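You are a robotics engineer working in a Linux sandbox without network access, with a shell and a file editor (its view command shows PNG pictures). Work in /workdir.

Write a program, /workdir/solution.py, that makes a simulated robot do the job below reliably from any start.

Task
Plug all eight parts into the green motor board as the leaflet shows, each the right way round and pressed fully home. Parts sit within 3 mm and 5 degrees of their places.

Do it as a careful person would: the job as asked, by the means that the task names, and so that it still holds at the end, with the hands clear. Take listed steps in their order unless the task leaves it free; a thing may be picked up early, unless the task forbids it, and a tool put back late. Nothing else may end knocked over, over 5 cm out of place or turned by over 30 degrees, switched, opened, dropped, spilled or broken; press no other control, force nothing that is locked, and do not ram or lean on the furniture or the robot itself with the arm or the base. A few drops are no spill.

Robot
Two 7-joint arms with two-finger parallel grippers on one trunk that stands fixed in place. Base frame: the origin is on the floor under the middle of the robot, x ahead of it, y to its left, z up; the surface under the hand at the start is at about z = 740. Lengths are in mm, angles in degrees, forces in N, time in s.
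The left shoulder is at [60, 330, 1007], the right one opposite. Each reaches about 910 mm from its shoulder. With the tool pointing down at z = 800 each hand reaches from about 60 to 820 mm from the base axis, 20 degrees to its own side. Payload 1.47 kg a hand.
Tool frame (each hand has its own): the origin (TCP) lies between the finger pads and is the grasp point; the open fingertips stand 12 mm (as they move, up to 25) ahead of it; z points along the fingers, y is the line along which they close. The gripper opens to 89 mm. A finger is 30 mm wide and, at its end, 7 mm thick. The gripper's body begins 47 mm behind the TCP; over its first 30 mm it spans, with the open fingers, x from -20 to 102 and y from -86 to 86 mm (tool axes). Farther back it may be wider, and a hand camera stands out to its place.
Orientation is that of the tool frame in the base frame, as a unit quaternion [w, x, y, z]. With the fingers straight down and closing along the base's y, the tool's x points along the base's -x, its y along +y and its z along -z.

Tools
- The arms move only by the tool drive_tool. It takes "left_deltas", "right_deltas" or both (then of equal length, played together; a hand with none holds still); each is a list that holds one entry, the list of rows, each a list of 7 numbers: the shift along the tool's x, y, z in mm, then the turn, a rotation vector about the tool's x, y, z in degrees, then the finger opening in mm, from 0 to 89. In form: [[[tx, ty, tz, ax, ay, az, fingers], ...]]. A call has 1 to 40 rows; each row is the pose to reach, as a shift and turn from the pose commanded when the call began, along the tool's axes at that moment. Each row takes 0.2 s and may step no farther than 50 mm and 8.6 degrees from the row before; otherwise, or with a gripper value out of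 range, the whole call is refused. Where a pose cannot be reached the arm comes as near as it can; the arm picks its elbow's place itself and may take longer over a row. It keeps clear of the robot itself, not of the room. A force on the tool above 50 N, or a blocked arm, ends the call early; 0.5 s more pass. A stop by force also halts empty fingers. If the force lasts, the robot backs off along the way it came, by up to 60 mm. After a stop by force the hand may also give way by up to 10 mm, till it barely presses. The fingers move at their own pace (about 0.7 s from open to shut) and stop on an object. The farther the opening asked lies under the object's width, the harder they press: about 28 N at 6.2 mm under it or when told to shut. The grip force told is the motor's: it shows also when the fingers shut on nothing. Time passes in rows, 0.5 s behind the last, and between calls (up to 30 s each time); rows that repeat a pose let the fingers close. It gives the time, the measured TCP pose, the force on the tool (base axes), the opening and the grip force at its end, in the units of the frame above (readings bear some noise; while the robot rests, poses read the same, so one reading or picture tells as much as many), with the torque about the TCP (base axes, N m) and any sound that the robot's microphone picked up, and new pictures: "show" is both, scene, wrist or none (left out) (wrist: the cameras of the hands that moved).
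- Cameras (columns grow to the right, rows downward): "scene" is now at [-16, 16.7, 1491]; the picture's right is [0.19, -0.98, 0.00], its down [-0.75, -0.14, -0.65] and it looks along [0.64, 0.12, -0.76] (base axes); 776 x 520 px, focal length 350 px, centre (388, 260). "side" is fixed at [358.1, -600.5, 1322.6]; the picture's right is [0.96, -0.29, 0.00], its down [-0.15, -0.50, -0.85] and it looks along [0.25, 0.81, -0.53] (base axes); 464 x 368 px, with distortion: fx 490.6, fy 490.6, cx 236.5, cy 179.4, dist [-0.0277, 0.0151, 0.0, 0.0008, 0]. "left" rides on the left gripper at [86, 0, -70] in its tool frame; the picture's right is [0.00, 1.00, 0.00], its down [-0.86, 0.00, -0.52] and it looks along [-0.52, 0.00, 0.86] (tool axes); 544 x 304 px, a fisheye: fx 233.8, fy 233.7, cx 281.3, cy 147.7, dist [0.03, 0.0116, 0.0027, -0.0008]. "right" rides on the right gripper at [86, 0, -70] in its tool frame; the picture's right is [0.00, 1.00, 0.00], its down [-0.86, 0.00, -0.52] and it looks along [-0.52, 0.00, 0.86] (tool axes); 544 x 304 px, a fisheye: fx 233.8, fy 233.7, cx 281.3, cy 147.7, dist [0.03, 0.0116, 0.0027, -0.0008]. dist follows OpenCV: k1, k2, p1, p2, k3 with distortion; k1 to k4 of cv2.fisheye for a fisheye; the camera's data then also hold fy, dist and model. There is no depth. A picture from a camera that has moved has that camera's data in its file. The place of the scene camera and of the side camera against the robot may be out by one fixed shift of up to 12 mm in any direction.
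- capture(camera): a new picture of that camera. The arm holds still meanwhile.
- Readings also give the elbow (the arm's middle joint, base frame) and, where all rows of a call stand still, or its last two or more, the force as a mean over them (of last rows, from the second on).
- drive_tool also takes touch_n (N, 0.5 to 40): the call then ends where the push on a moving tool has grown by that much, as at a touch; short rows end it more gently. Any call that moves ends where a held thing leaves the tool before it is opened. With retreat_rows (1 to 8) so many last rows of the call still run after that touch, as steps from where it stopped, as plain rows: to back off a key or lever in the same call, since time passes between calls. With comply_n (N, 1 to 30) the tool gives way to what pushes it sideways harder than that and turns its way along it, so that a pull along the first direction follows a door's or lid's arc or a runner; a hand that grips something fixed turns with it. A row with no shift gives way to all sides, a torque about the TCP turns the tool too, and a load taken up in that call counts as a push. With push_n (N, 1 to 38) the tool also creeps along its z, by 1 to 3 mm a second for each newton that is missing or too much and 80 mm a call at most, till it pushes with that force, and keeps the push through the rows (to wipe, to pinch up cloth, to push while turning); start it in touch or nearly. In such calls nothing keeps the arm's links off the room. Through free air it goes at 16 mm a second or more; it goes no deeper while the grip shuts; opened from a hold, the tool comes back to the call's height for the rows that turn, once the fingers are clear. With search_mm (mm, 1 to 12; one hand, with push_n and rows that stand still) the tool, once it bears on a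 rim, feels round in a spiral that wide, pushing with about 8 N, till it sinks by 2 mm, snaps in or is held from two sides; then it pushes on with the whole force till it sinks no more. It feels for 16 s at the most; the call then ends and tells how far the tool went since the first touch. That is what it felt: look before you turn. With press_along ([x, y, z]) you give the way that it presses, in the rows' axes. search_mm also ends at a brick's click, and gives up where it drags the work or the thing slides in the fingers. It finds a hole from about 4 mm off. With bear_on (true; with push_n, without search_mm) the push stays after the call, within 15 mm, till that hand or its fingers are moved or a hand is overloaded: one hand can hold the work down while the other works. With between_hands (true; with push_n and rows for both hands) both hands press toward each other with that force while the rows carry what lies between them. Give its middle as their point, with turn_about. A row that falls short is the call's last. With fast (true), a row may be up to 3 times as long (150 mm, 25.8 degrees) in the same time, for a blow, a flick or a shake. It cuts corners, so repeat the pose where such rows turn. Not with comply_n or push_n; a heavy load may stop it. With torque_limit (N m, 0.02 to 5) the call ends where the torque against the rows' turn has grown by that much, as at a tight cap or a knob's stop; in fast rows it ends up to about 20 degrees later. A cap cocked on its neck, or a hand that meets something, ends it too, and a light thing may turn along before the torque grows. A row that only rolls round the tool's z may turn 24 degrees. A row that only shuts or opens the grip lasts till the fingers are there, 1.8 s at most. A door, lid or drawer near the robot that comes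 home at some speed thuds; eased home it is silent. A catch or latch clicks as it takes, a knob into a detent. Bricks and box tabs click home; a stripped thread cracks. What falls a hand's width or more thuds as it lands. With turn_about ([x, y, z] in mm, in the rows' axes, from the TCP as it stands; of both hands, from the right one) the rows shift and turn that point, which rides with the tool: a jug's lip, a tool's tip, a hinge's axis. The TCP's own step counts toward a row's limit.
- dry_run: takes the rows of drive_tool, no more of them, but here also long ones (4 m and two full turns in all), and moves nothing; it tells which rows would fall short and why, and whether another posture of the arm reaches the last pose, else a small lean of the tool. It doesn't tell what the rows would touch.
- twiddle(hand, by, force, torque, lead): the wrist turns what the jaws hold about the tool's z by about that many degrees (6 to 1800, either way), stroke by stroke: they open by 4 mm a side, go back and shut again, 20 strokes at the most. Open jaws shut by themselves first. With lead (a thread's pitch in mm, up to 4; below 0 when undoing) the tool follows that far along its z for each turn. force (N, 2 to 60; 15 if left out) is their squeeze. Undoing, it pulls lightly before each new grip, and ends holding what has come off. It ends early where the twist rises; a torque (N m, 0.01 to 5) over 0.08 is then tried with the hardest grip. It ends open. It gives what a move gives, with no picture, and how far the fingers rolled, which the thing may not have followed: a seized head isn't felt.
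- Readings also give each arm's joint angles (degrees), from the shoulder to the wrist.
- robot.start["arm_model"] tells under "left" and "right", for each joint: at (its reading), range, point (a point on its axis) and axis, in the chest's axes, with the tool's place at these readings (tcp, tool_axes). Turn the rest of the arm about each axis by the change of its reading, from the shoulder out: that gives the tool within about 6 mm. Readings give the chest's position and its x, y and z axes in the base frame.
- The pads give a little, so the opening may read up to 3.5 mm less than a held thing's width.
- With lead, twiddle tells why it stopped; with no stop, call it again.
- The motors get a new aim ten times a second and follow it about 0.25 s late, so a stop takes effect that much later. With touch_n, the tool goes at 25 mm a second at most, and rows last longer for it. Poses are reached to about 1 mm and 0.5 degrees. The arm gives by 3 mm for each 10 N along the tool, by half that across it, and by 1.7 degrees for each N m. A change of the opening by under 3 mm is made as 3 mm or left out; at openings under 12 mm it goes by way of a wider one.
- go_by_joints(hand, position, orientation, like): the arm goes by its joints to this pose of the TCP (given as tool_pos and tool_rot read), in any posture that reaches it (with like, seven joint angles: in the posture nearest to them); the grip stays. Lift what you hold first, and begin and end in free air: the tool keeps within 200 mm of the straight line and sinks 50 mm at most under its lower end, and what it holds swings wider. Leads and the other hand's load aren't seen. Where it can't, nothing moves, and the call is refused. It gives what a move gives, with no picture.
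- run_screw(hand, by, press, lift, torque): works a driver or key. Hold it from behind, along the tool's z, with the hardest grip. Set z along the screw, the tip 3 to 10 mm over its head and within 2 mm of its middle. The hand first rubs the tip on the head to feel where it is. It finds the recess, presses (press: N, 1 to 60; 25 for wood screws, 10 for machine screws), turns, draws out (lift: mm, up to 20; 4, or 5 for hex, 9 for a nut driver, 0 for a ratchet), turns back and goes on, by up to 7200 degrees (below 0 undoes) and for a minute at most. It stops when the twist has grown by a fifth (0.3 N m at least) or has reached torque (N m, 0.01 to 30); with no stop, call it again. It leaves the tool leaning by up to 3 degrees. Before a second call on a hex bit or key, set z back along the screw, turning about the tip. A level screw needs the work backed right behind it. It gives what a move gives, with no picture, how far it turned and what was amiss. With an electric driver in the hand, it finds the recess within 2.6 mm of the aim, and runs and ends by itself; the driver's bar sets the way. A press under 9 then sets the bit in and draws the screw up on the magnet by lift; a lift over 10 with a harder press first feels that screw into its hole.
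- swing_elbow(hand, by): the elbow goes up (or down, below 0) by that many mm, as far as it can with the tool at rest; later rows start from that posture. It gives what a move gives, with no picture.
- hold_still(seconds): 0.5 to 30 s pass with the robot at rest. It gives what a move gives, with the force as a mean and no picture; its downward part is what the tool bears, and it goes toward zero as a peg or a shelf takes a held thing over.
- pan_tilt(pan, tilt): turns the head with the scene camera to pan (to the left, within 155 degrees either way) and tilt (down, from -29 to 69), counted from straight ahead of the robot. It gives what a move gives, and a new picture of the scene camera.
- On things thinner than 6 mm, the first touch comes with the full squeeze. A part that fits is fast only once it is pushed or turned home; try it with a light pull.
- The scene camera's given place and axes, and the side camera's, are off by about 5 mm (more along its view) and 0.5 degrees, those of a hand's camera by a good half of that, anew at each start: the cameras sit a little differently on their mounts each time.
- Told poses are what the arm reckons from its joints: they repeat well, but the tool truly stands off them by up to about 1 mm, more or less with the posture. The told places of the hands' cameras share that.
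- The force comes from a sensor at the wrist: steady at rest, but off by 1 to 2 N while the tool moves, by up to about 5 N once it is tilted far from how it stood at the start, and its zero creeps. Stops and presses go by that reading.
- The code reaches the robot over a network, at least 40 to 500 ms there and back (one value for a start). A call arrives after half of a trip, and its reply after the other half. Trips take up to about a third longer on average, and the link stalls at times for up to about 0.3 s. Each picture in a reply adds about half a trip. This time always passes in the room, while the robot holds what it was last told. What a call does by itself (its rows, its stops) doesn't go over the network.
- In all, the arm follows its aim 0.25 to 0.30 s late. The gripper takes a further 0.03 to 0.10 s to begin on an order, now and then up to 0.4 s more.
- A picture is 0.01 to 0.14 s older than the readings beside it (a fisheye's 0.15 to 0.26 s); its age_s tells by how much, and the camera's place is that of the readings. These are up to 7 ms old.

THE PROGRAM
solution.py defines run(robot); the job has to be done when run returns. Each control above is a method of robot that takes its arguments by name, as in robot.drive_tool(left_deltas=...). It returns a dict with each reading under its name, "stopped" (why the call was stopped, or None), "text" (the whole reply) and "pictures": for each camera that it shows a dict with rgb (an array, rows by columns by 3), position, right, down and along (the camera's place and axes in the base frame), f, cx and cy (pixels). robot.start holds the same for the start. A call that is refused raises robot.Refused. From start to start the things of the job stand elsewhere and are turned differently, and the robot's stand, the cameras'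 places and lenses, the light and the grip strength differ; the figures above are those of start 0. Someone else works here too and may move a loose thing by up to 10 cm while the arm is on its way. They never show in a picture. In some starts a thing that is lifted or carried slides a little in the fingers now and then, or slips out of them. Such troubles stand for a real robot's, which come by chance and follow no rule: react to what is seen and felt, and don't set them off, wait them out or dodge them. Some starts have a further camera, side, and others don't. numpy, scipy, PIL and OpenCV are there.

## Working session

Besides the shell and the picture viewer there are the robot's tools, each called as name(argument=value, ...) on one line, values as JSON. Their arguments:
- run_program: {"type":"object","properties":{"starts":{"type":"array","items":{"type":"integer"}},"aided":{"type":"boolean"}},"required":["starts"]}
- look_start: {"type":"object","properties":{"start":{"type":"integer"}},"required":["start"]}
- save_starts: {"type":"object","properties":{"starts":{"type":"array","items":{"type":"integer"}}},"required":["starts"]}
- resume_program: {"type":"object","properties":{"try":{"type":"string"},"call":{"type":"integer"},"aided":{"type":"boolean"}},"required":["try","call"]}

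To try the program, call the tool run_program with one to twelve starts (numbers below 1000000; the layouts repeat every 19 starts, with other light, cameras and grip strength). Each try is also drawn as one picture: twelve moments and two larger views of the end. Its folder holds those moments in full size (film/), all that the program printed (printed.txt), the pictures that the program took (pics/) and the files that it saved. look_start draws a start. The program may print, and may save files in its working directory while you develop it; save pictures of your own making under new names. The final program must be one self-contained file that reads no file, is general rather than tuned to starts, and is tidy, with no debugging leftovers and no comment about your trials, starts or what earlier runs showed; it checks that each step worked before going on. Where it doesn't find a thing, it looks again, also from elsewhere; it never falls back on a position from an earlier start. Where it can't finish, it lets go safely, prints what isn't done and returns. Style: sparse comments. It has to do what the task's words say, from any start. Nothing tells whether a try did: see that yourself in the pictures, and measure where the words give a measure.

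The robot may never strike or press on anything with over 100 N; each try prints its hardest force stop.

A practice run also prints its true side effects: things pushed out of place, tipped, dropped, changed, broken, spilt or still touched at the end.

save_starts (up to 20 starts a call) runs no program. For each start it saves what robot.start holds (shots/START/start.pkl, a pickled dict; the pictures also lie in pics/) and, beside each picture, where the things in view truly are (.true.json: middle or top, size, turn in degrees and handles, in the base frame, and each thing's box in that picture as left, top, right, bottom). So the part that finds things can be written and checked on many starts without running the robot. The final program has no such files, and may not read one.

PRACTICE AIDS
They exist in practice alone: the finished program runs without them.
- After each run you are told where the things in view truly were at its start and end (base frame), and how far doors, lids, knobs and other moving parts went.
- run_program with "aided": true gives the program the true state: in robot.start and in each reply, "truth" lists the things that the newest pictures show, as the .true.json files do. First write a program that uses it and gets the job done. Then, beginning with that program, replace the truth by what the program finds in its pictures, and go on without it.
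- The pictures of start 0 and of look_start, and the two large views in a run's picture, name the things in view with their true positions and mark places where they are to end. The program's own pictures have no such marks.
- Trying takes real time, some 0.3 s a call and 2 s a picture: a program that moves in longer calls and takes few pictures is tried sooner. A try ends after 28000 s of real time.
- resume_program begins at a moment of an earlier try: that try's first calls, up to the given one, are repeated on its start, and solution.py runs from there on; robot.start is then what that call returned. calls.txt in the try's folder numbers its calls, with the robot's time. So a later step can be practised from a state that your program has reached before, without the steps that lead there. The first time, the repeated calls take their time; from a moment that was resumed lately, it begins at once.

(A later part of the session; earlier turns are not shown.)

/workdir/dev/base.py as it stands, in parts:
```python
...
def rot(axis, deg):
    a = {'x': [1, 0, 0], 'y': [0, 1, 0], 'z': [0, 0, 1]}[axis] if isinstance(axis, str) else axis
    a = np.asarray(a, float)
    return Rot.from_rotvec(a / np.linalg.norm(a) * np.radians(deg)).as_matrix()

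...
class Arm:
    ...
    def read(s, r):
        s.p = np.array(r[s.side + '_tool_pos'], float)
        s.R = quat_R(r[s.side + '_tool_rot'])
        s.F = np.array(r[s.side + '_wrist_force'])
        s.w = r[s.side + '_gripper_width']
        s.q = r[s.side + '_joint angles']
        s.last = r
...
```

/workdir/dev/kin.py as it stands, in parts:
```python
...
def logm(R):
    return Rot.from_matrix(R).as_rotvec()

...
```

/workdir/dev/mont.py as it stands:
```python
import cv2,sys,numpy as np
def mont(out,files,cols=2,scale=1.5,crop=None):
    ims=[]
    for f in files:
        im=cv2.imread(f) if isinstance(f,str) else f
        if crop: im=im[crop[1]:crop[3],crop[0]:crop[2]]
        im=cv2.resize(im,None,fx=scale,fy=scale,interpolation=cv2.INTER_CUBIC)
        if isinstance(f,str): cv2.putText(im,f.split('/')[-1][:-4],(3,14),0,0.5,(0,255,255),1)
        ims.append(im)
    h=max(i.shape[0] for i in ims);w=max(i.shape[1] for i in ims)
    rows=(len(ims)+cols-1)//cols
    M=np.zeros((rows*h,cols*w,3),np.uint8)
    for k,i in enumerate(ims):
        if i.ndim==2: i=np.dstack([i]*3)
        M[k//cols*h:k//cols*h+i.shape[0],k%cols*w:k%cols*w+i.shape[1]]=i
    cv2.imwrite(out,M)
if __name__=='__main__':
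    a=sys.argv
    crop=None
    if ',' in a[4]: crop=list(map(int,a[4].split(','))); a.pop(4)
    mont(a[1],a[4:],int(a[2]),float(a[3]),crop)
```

View /workdir/v/a.png

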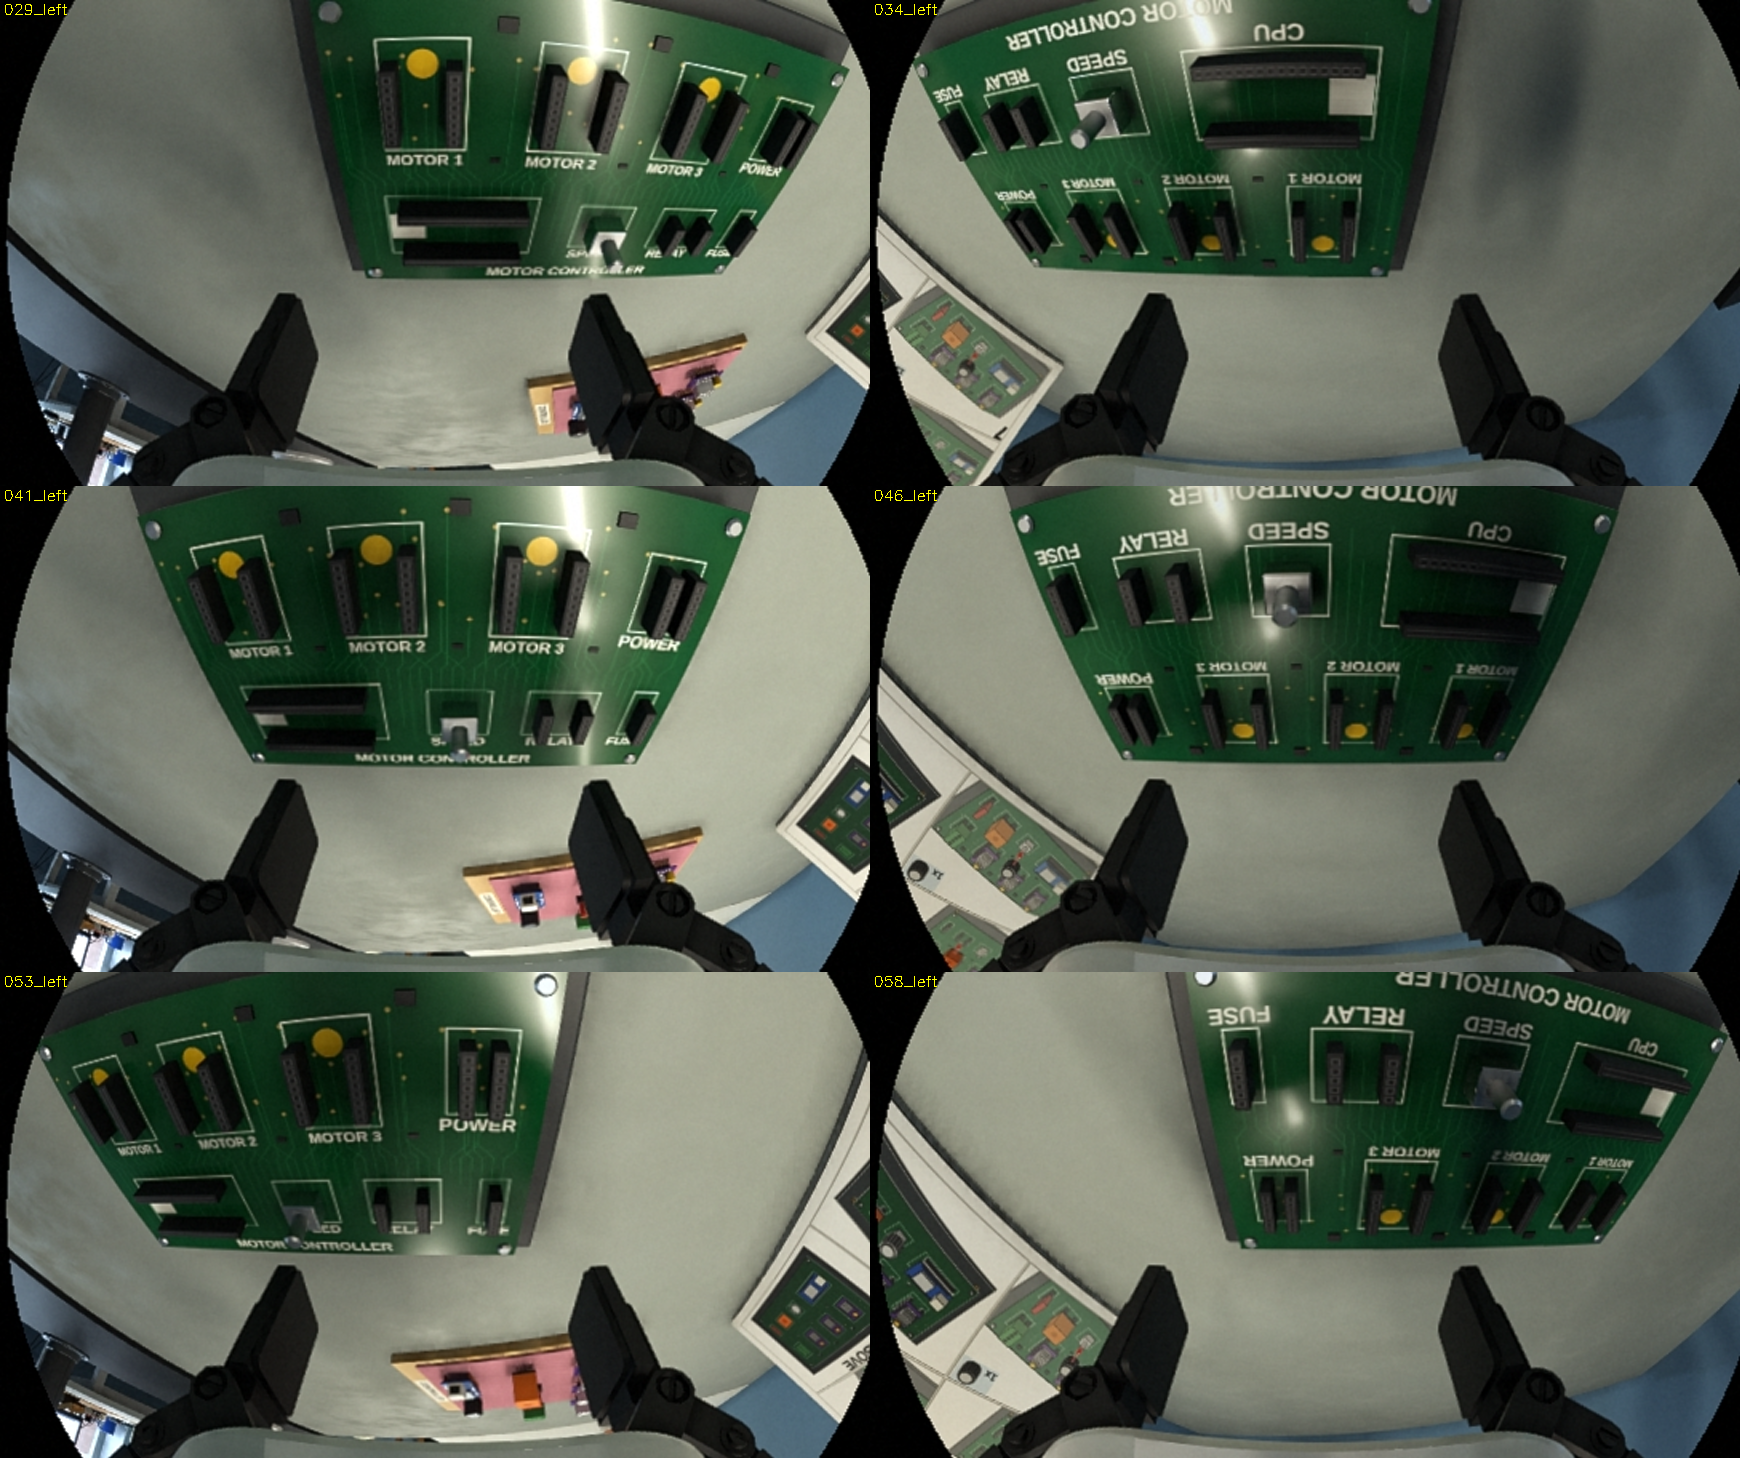

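View /workdir/v/b.png

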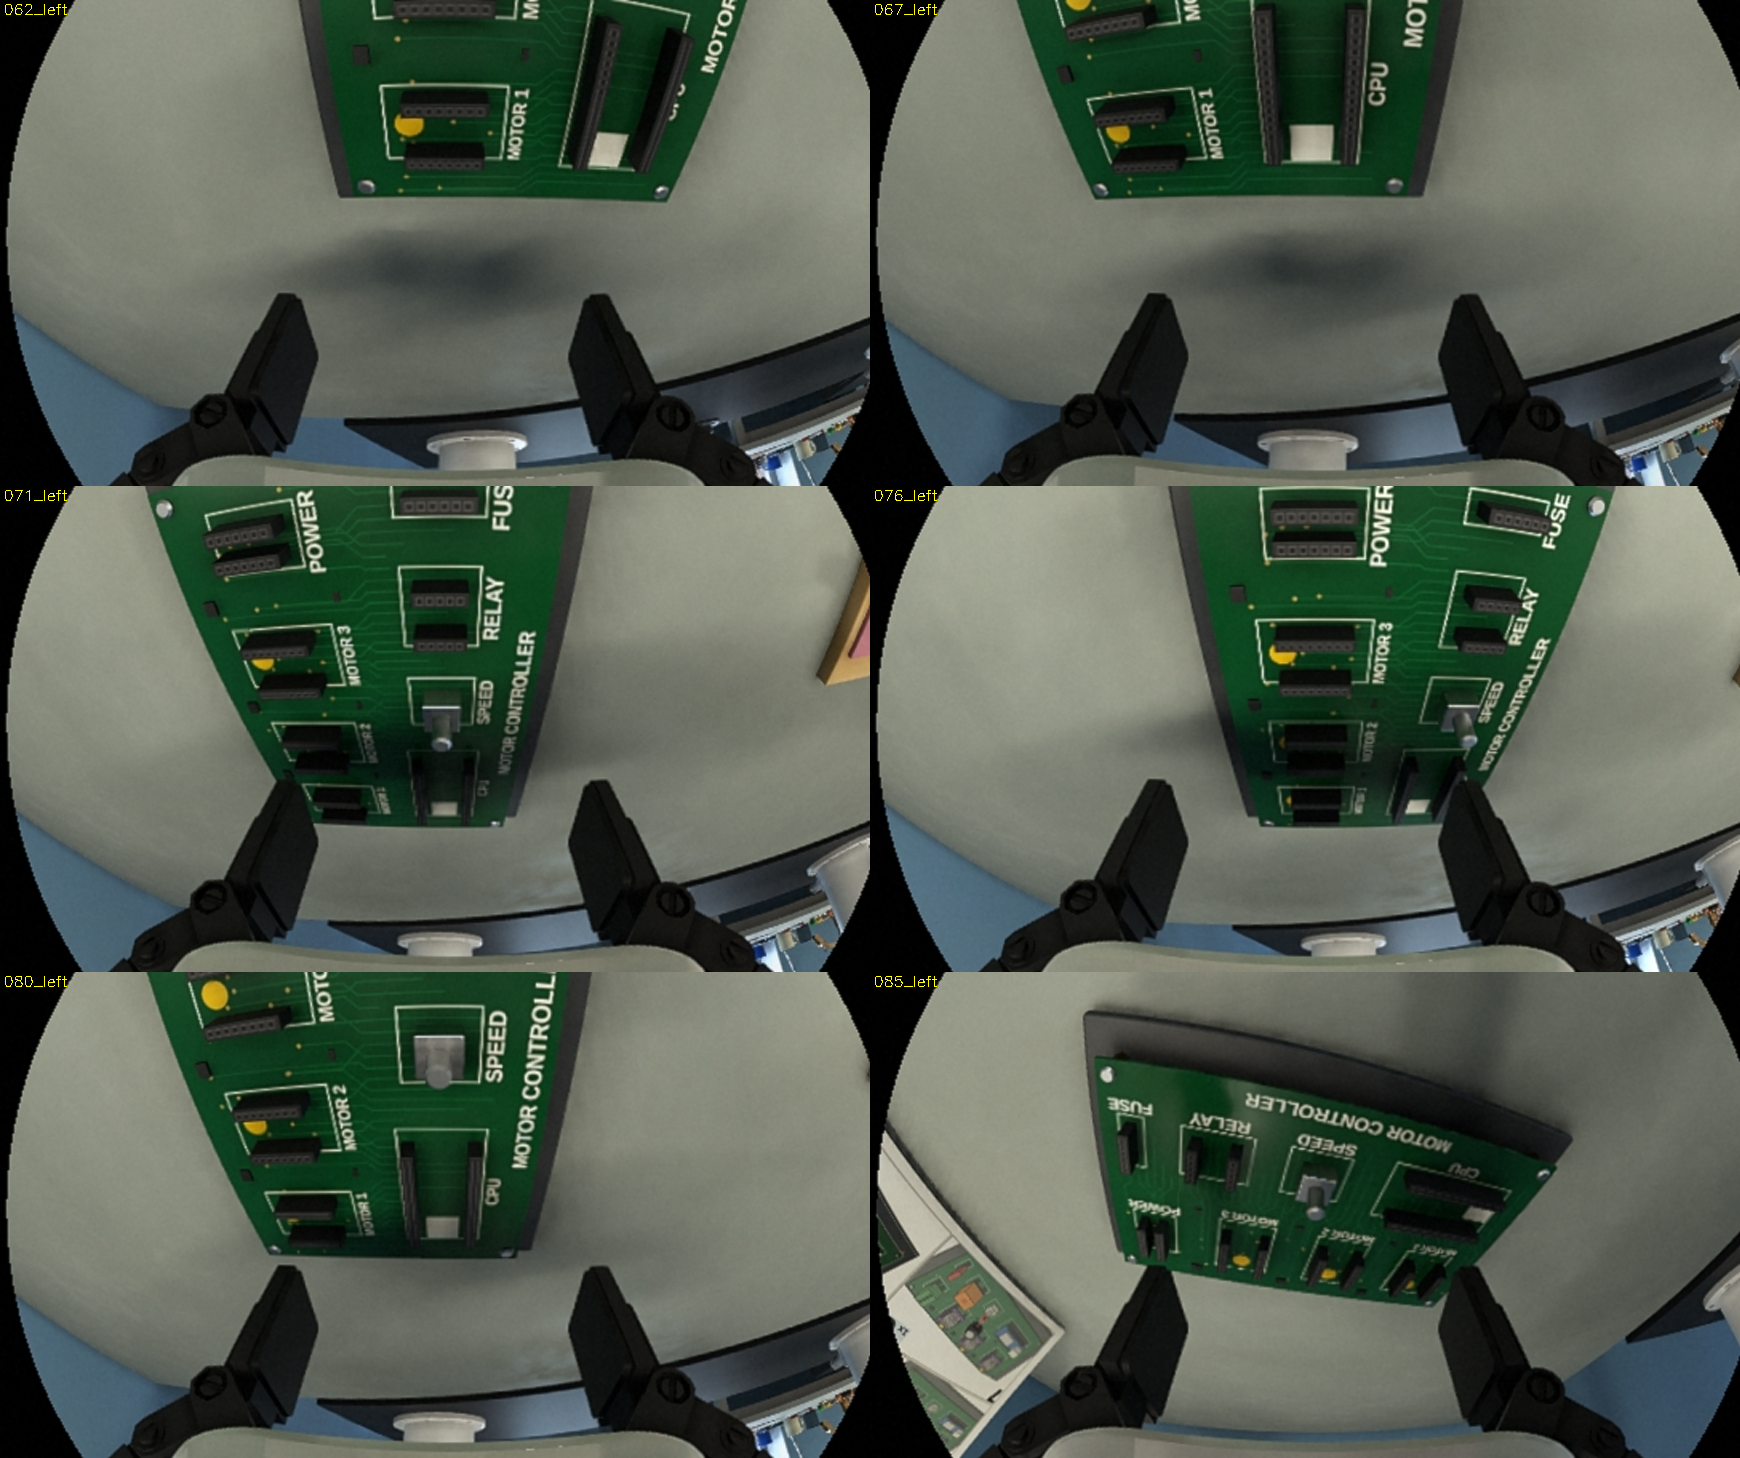

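```bash
cd /workdir; cat > dev/cam.py <<'EOF'
def project(pic, P):
    d = np.asarray(P, float) - pic['position']
    x, y, z = d @ pic['right'], d @ pic['down'], d @ pic['along']
    r = np.hypot(x, y) + 1e-9
    t = np.arctan2(r, z); k = pic['dist']
    s = t * (1 + k[0] * t**2 + k[1] * t**4 + k[2] * t**6 + k[3] * t**8) / r
    return np.stack([pic['cx'] + pic['f'] * x * s, pic['cy'] + pic['fy'] * y * s], -1)
EOF
python3 - <<'EOF'
exec(open('dev/base.py').read()); exec(open('dev/cam.py').read())
import sys; sys.path.insert(0,'dev')
from mont import mont
log,T=pickle.load(open('runs/005_start17/log.pkl','rb'))
ims=[]
for l in log[-30:]:
    u,v=project(l['pic'],l['tag'][0]).astype(int)
    im=cv2.copyMakeBorder(l['pic']['rgb'][...,::-1],100,100,100,100,0)
    im=im[v+100-48:v+100+48,u+100-60:u+100+60]
    ims.append((255*(im/255.)**0.7).astype(np.uint8))
mont('v/a.png',ims,5,3.2)
EOF
```

```text
(no output)
```

View /workdir/v/a.png

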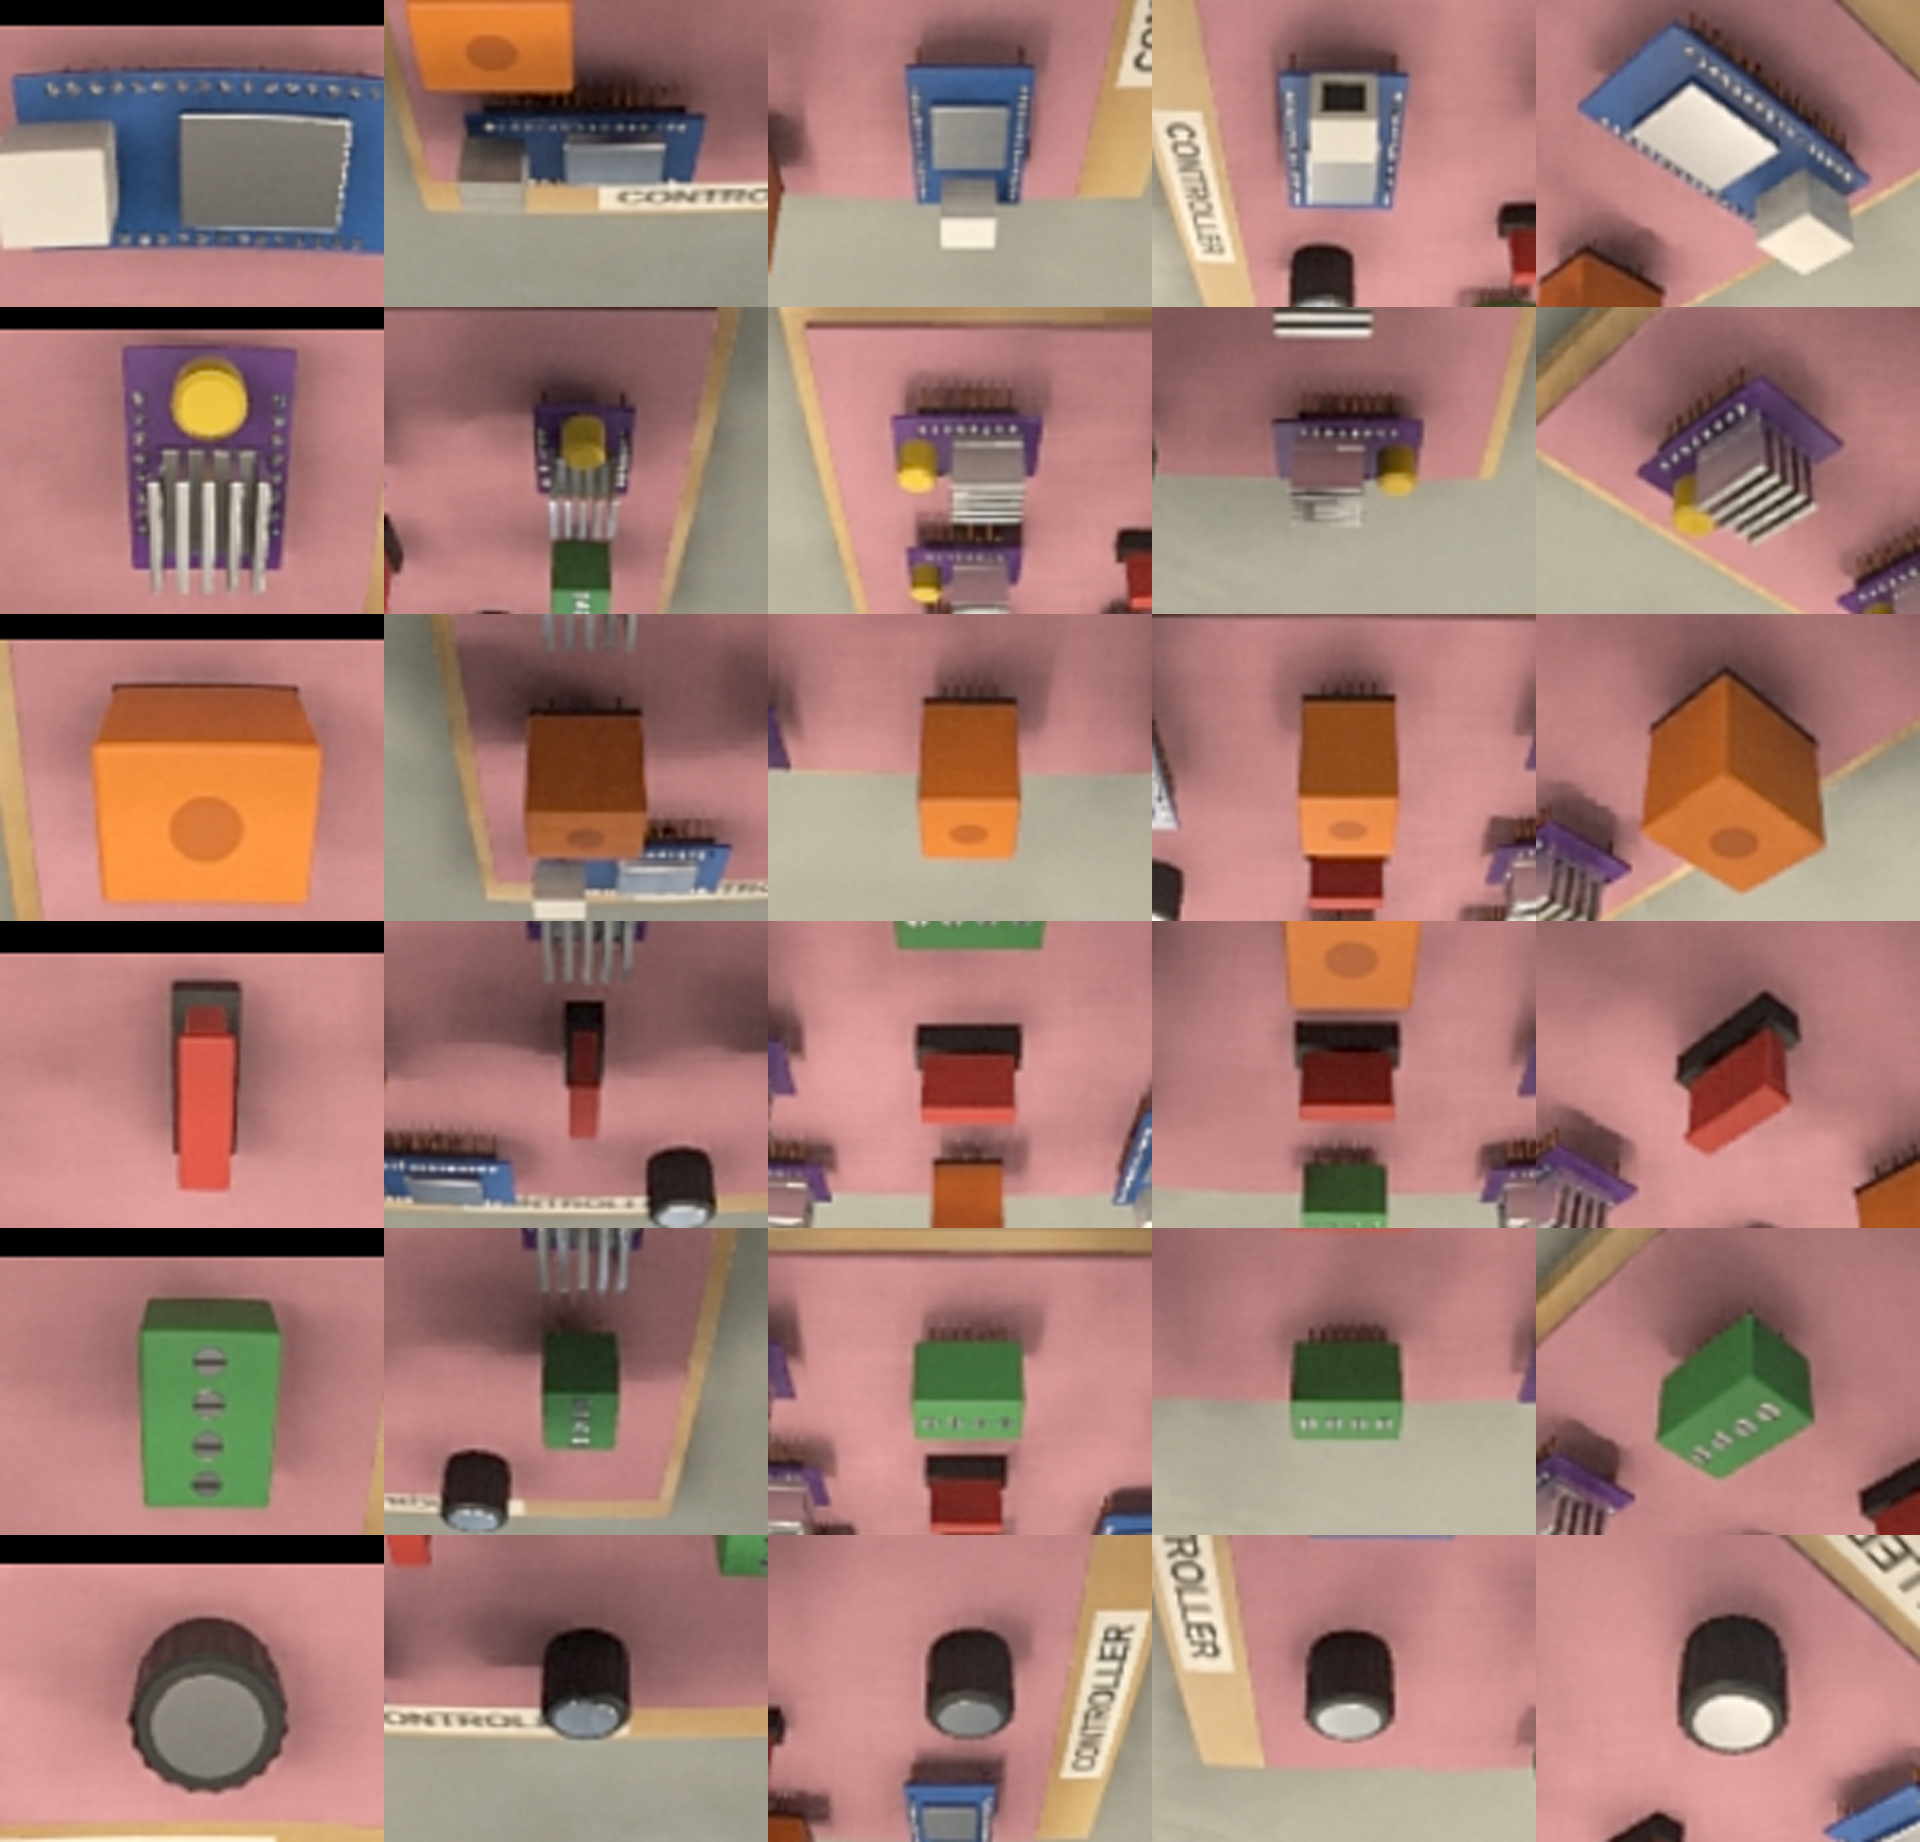

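```bash
cd /workdir; python3 - <<'EOF'
exec(open('dev/base.py').read()); exec(open('dev/cam.py').read())
import sys; sys.path.insert(0,'dev')
from mont import mont
np.set_printoptions(precision=2,suppress=True,linewidth=150)
log,T=pickle.load(open('runs/005_start17/log.pkl','rb'))
for l in log[::4]:
    c=l['pic']; Rc=np.stack([c['right'],c['down'],c['along']],1)
    N=np.array([[0,1,0],[-0.8562,0,-0.5166],[-0.5166,0,0.8562]]).T
    print(l['side'],l['R'].T@(c['position']-l['p']), np.degrees(logm(N.T@l['R'].T@Rc)) if 0 else np.degrees(Rot.from_matrix(N.T@l['R'].T@Rc).as_rotvec()), c['age_s'])
b=np.array(T['motor board'][0]['centre']); by=T['motor board'][0]['yaw']
X,Y=np.meshgrid(np.arange(-100,100,.25),np.arange(70,-70,-.25))
ims=[]
for l in log[:4]:
    P=np.stack([X,Y,0*X],-1)@rot('z',by).T+[b[0],b[1],755]
    uv=project(l['pic'],P).astype(np.float32)
    ims.append(cv2.remap(l['pic']['rgb'][...,::-1],uv[...,0],uv[...,1],cv2.INTER_CUBIC))
mont('v/a.png',ims,2,1)
EOF
```

```text
left [ 85.85  -0.78 -69.42] [ 0.02 -0.01 -0.04] 0.184
left [ 85.52  -0.16 -69.48] [-0.07 -0.03  0.17] 0.185
left [ 86.13   0.43 -69.09] [-0.11 -0.08 -0.08] 0.17
left [ 86.19  -0.11 -69.61] [ 0.02 -0.14 -0.07] 0.195
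left [ 85.95   0.24 -69.1 ] [-0.08 -0.04  0.12] 0.189
left [ 86.1   -0.56 -70.11] [-0.03  0.17 -0.01] 0.168
right [ 86.58   0.47 -70.31] [-0.02 -0.06  0.04] 0.199
right [ 86.91   0.95 -70.67] [ 0.02 -0.16  0.09] 0.177
right [ 85.61   0.38 -70.16] [-0.05 -0.02 -0.01] 0.182
right [ 85.8    0.33 -69.79] [-0.04  0.04 -0.15] 0.184
right [ 86.84  -0.32 -70.11] [-0.06  0.06  0.  ] 0.187
right [ 86.2   -1.   -70.22] [ 0.09  0.08 -0.15] 0.188
right [ 86.61   0.93 -70.52] [-0.06 -0.23  0.02] 0.205
right [ 86.21   0.72 -69.46] [-0.1  -0.   -0.01] 0.193
```

View /workdir/v/a.png

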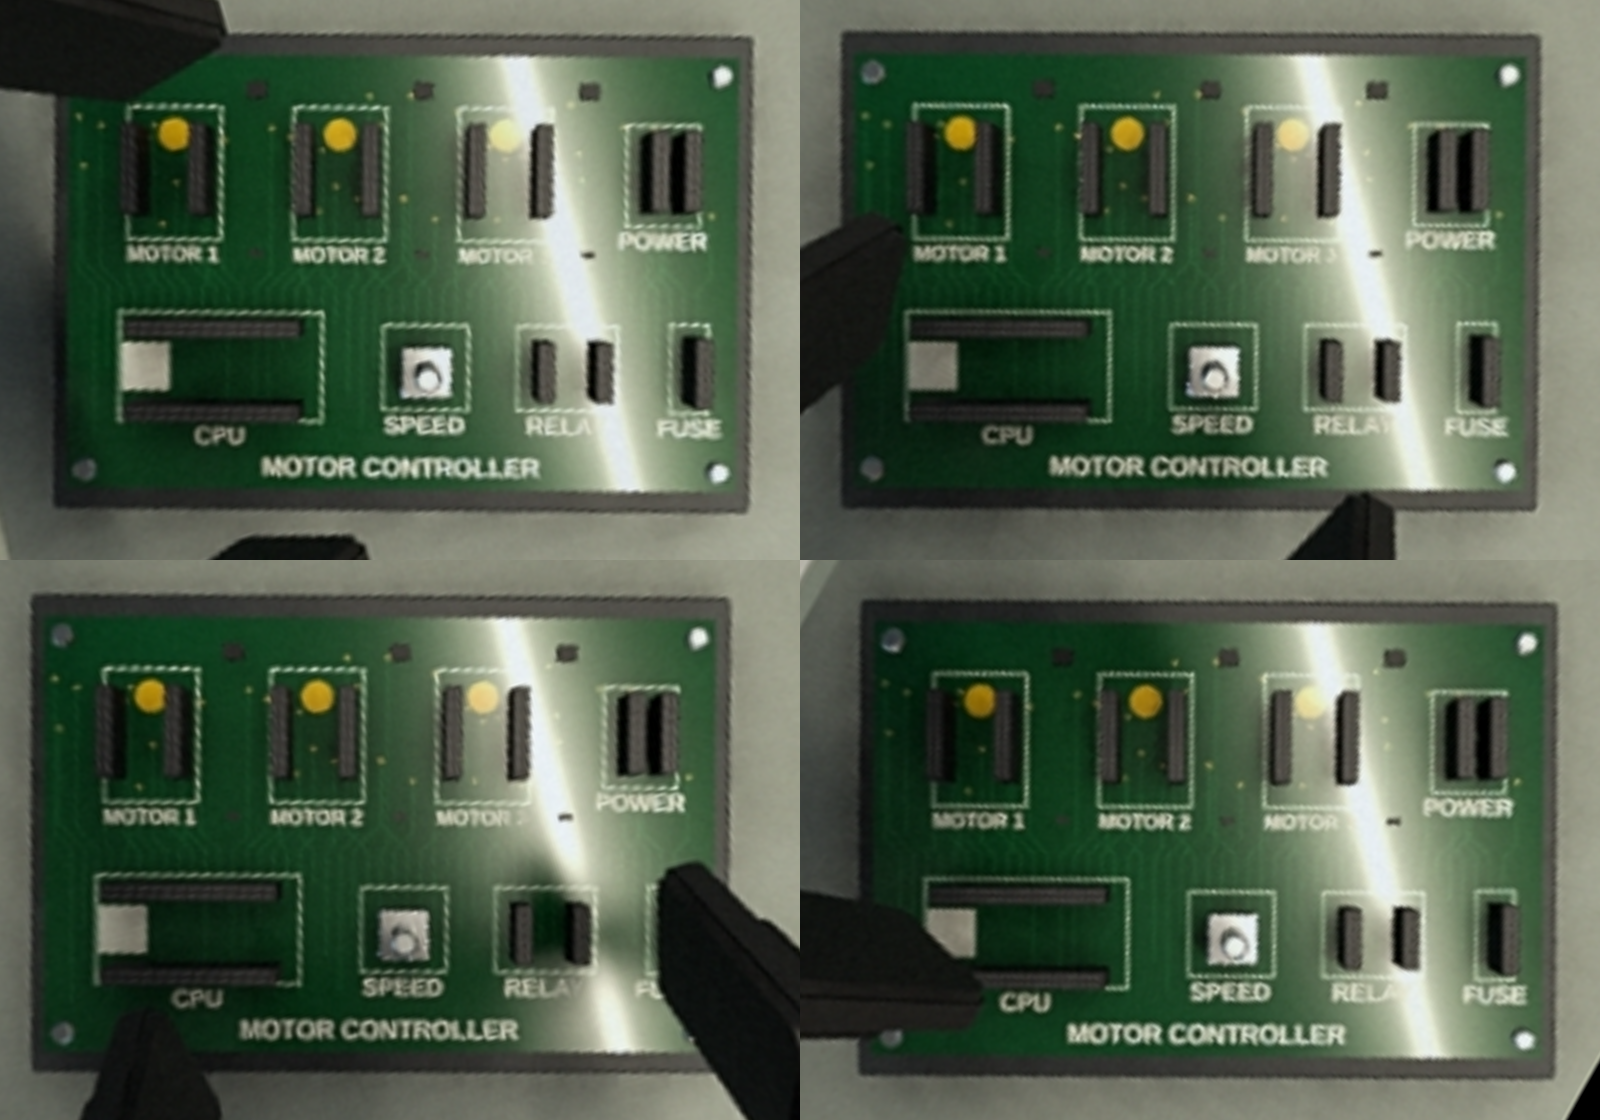

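```bash
cd /workdir; cat > dev/bundle_board.py <<'EOF'
exec(open('dev/base.py').read())
import sys; sys.path.insert(0,'dev')
from mont import mont
from scipy.optimize import least_squares
from scipy.ndimage import map_coordinates
np.set_printoptions(precision=2,suppress=True,linewidth=150)
def expm(v): return cv2.Rodrigues(np.asarray(v,float))[0]
log,T=pickle.load(open('runs/005_start17/log.pkl','rb'))
V=[l['pic'] for l in log if l['side']=='left']
b=np.array(T['motor board'][0]['centre']); by=T['motor board'][0]['yaw']
RECT=np.array([[-58,25,24,34],[-16,25,24,34],[26,25,24,34],[66,24.5,19.5,26],[-46,-24,51.5,27.6],[6,-24,21.7,21.7],[42,-24,25.5,21.5],[73,-24,10.4,22]],float)
def proj(v,P,he,K,dv=np.zeros(6)):
    Rc=np.stack([v['right'],v['down'],v['along']],1)
    d=((P-v['position'])@Rc-he[:3]-dv[:3])@expm(np.radians(he[3:]+dv[3:]))
    r=np.hypot(d[...,0],d[...,1])+1e-9;t=np.arctan2(r,d[...,2]);k=v['dist']
    s=t*(1+(k[0]+K[3])*t**2+k[1]*t**4+k[2]*t**6+k[3]*t**8)/r*(1+K[0])
    return np.stack([v['cx']+K[1]+v['f']*d[...,0]*s,v['cy']+K[2]+v['fy']*d[...,1]*s],-1)
idx=[];ab=[];tan=[]
for i,(x,y,w,h) in enumerate(RECT):
    for sx in (-.5,.5):
        for t in np.arange(-h/2+2,h/2-1.9,2.)/h: idx.append(i);ab.append((sx,t));tan.append((0,1,0))
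        for t in np.arange(-w/2+2,w/2-1.9,2.)/w: idx.append(i);ab.append((t,sx));tan.append((1,0,0))
idx=np.array(idx);ab=np.array(ab);tan=np.array(tan,float)
def pts(rect): return np.c_[rect[idx,:2]+ab*rect[idx,2:],np.zeros(len(idx))]
def world(P,bp): return P@rot('z',bp[3]).T+bp[:3]
def sample(im,uv): return cv2.remap(im,uv[...,0].astype(np.float32),uv[...,1].astype(np.float32),cv2.INTER_CUBIC)
he=np.zeros(6);K=np.zeros(4);bp=np.array([b[0],b[1],756,by]);dv=np.zeros((len(V),6));rect=RECT.copy()
# coarse start from yellow dots
obs=[]
for k,v in enumerate(V):
    im=v['rgb'].astype(float); m=((im[...,0]>120)&(im[...,2]<0.35*im[...,0])&(im[...,1]>.6*im[...,0])).astype(np.uint8)
    n,l,st,c=cv2.connectedComponentsWithStats(m)
    for j,x in enumerate((-58,-16,26)):
        u=proj(v,world(np.array([x,35,0.]),bp),he,K)
        for i in range(1,n):
            if st[i,4]>100 and np.linalg.norm(c[i]-u)<25 : obs.append((k,x,c[i]))
def f(z): return np.concatenate([proj(V[k],world(np.array([x,35,0.]),bp+z[6:]),z[:6],K)-c for k,x,c in obs]+[z[:6]/[3,3,3,.3,.3,.3],z[6:]])
z=least_squares(f,np.zeros(10),loss='soft_l1').x;he=z[:6];bp=bp+z[6:];print(he,bp,len(obs))
G=[cv2.GaussianBlur(v['rgb'][...,[0,2]].mean(2).astype(np.float32),(0,0),.7) for v in V]
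for it,rng in enumerate((6,5,4,3,2,2,2)):
    M=[]
    for k,v in enumerate(V):
        P=pts(rect);u=proj(v,world(P,bp),he,K,dv[k]);t=proj(v,world(P+tan*.5,bp),he,K,dv[k])-u
        t/=np.linalg.norm(t,axis=1)[:,None];n=np.c_[-t[:,1],t[:,0]]
        s=np.arange(-rng-2.5,rng+2.51,.25)
        pr=np.mean([sample(G[k],u[:,None]+n[:,None]*s[None,:,None]+t[:,None]*a) for a in (-1.5,-.5,.5,1.5)],0)
        d=10;rs=np.minimum(pr[:,d:-d]-pr[:,:-2*d],pr[:,d:-d]-pr[:,2*d:]);r2=pr[:,d:-d]-.5*(pr[:,:-2*d]+pr[:,2*d:])
        j=np.clip(rs.argmax(1),1,rs.shape[1]-2);a=np.arange(len(j));j=np.clip(j-1+np.stack([r2[a,j-1],r2[a,j],r2[a,j+1]],1).argmax(1),1,rs.shape[1]-2)
        off=s[d:-d][j]+.25*np.clip(.5*(r2[a,j-1]-r2[a,j+1])/(r2[a,j-1]-2*r2[a,j]+r2[a,j+1]-1e-6),-1,1)
        ok=(rs[a,j]>12)&(u[:,0]>8)&(u[:,0]<536)&(u[:,1]>6)&(u[:,1]<298)&(rs[a,j]>.6*r2[a,j])
        M.append((ok,(u+n*off[:,None])[ok],n[ok]))
    free=it>=2
    def un(z): return z[:6],z[6:10],z[10:14],z[14:46].reshape(8,4),z[46:].reshape(-1,6)
    def f(z):
        h,b_,k_,r_,d_=un(z);P=world(pts(r_),b_)
        return np.concatenate([((proj(v,P[m[0]],h,k_,d)-m[1])*m[2]).sum(1)/.3 for v,m,d in zip(V,M,d_)]+[(d_/[.5,.5,.5,.15,.15,.15]).ravel(),(r_-RECT).ravel()/(1 if free else .02),k_/np.array([.02,3,3,.02])*(1 if free else 100),h/[3,3,3,.5,.5,.5]])
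    z=np.r_[he,bp,K,rect.ravel(),dv.ravel()]
    r=least_squares(f,z,loss='cauchy',f_scale=1.5,max_nfev=8,x_scale='jac');he,bp,K,rect,dv=un(r.x)
    print(it,he,bp,K*[100,1,1,100],np.median(np.abs(r.fun))*.3,sum(m[0].sum() for m in M))
print(rect);print(dv)
pickle.dump((he,bp,K,rect,dv),open('dev/b17.pkl','wb'))
X,Y=np.meshgrid(np.arange(-100,100,.125),np.arange(70,-70,-.125))
S=[]
for k,v in enumerate(V):
    uv=proj(v,world(np.stack([X,Y,0*X],-1),bp),he,K,dv[k]);im=sample(v['rgb'][...,::-1].copy(),uv).astype(np.float16)
    im[(uv[...,1]<0)|(uv[...,1]>303)|(uv[...,0]<0)|(uv[...,0]>543)]=np.nan;S.append(im)
O=np.concatenate([np.nanmedian(np.array([s[i:i+112] for s in S],np.float32),0) for i in range(0,1120,112)])
cv2.imwrite('v/a.png',np.nan_to_num(O))
EOF
time python3 dev/bundle_board.py
```

```text
[ 2.68 -0.34 -2.65 -0.    0.08 -0.45] [541.82 213.02 755.86 -14.66] 12
0 [ 2.69 -0.32 -2.75 -0.02  0.08 -0.46] [541.87 212.98 755.81 -14.72] [-0.05 -0.01 -0.04 -0.02] 0.5703148136339651 4951
1 [ 2.68 -0.32 -2.79 -0.02  0.08 -0.46] [541.87 212.98 755.81 -14.75] [-0.07 -0.02 -0.03 -0.02] 0.3578312790798219 4960
2 [ 2.66 -0.33 -2.85 -0.02  0.09 -0.42] [541.9  212.96 755.79 -14.82] [-0.08 -0.06 -0.05 -0.03] 0.14457225917643216 4704
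3 [ 2.63 -0.33 -2.87 -0.03  0.1  -0.38] [541.89 212.93 755.81 -14.88] [-0.08 -0.09 -0.07  0.02] 0.11953110286332087 4420
4 [ 2.62 -0.34 -2.88 -0.03  0.1  -0.36] [541.89 212.93 755.81 -14.91] [-0.07 -0.1  -0.08  0.04] 0.11144414337332852 4259
5 [ 2.54 -0.72 -3.48 -0.28 -0.01 -0.03] [542.28 212.23 755.64 -15.24] [ 0.13 -1.16  0.15 -0.1 ] 0.06613489829179411 4250
6 [ 2.54  0.36 -4.6  -0.28 -0.02 -0.03] [542.31 212.17 757.15 -15.23] [ 0.12 -1.24  0.2  -0.08] 0.06546717217901563 4238
[[-58.02  24.99  23.55  33.62]
 [-16.04  25.02  23.51  33.55]
 [ 26.02  25.03  23.57  33.6 ]
 [ 66.04  24.91  18.56  25.58]
 [-46.04 -24.16  51.44  27.6 ]
 [  6.01 -24.07  21.68  21.41]
 [ 42.03 -24.06  25.54  21.43]
 [ 73.   -24.13   9.47  22.5 ]]
[[-0.47  1.58 -0.36  0.31 -0.11 -0.11]
 [-0.26  0.82 -0.23  0.07  0.13 -0.01]
 [ 1.08 -0.64 -0.22  0.16  0.15  0.08]
 [ 0.23  0.93 -0.38  0.17 -0.45 -0.04]
 [ 0.3   0.   -0.86 -0.05 -0.48  0.01]
 [-0.04 -0.8   0.12 -0.43  0.21 -0.16]
 [ 0.19  0.09 -0.71  0.12 -0.22 -0.24]
 [ 1.09  0.55  2.26 -0.23 -0.28  0.24]
 [-0.38 -0.28 -0.64 -0.02 -0.04  0.04]
 [-0.2  -0.22  1.4  -0.08 -0.09 -0.05]
 [-0.31  2.24  2.94  0.07 -0.1   0.14]
 [-0.17 -0.32 -0.15  0.01  0.03 -0.03]
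 [-0.46  0.14  0.33 -0.08  0.02 -0.14]
 [-0.04 -0.2   0.4  -0.23  0.06  0.02]
 [ 0.23  0.27  0.11  0.08  0.05  0.08]
 [-0.07 -0.47 -0.4   0.03  0.12 -0.03]
 [-2.15  2.1   2.09  0.03  0.33  0.11]
 [ 0.14 -0.21 -0.02 -0.01  0.06  0.14]
 [ 0.39 -0.13  0.4  -0.25  0.04 -0.02]
 [-0.07  0.27  0.37 -0.12  0.   -0.03]
 [ 1.3  -0.27  0.17  0.03 -0.07  0.01]][ WARN:0@23.271] global loadsave.cpp:1063 imwrite_ Unsupported depth image for selected encoder is fallbacked to CV_8U.

real	0m23.697s
user	0m30.453s
sys	0m1.117s
```

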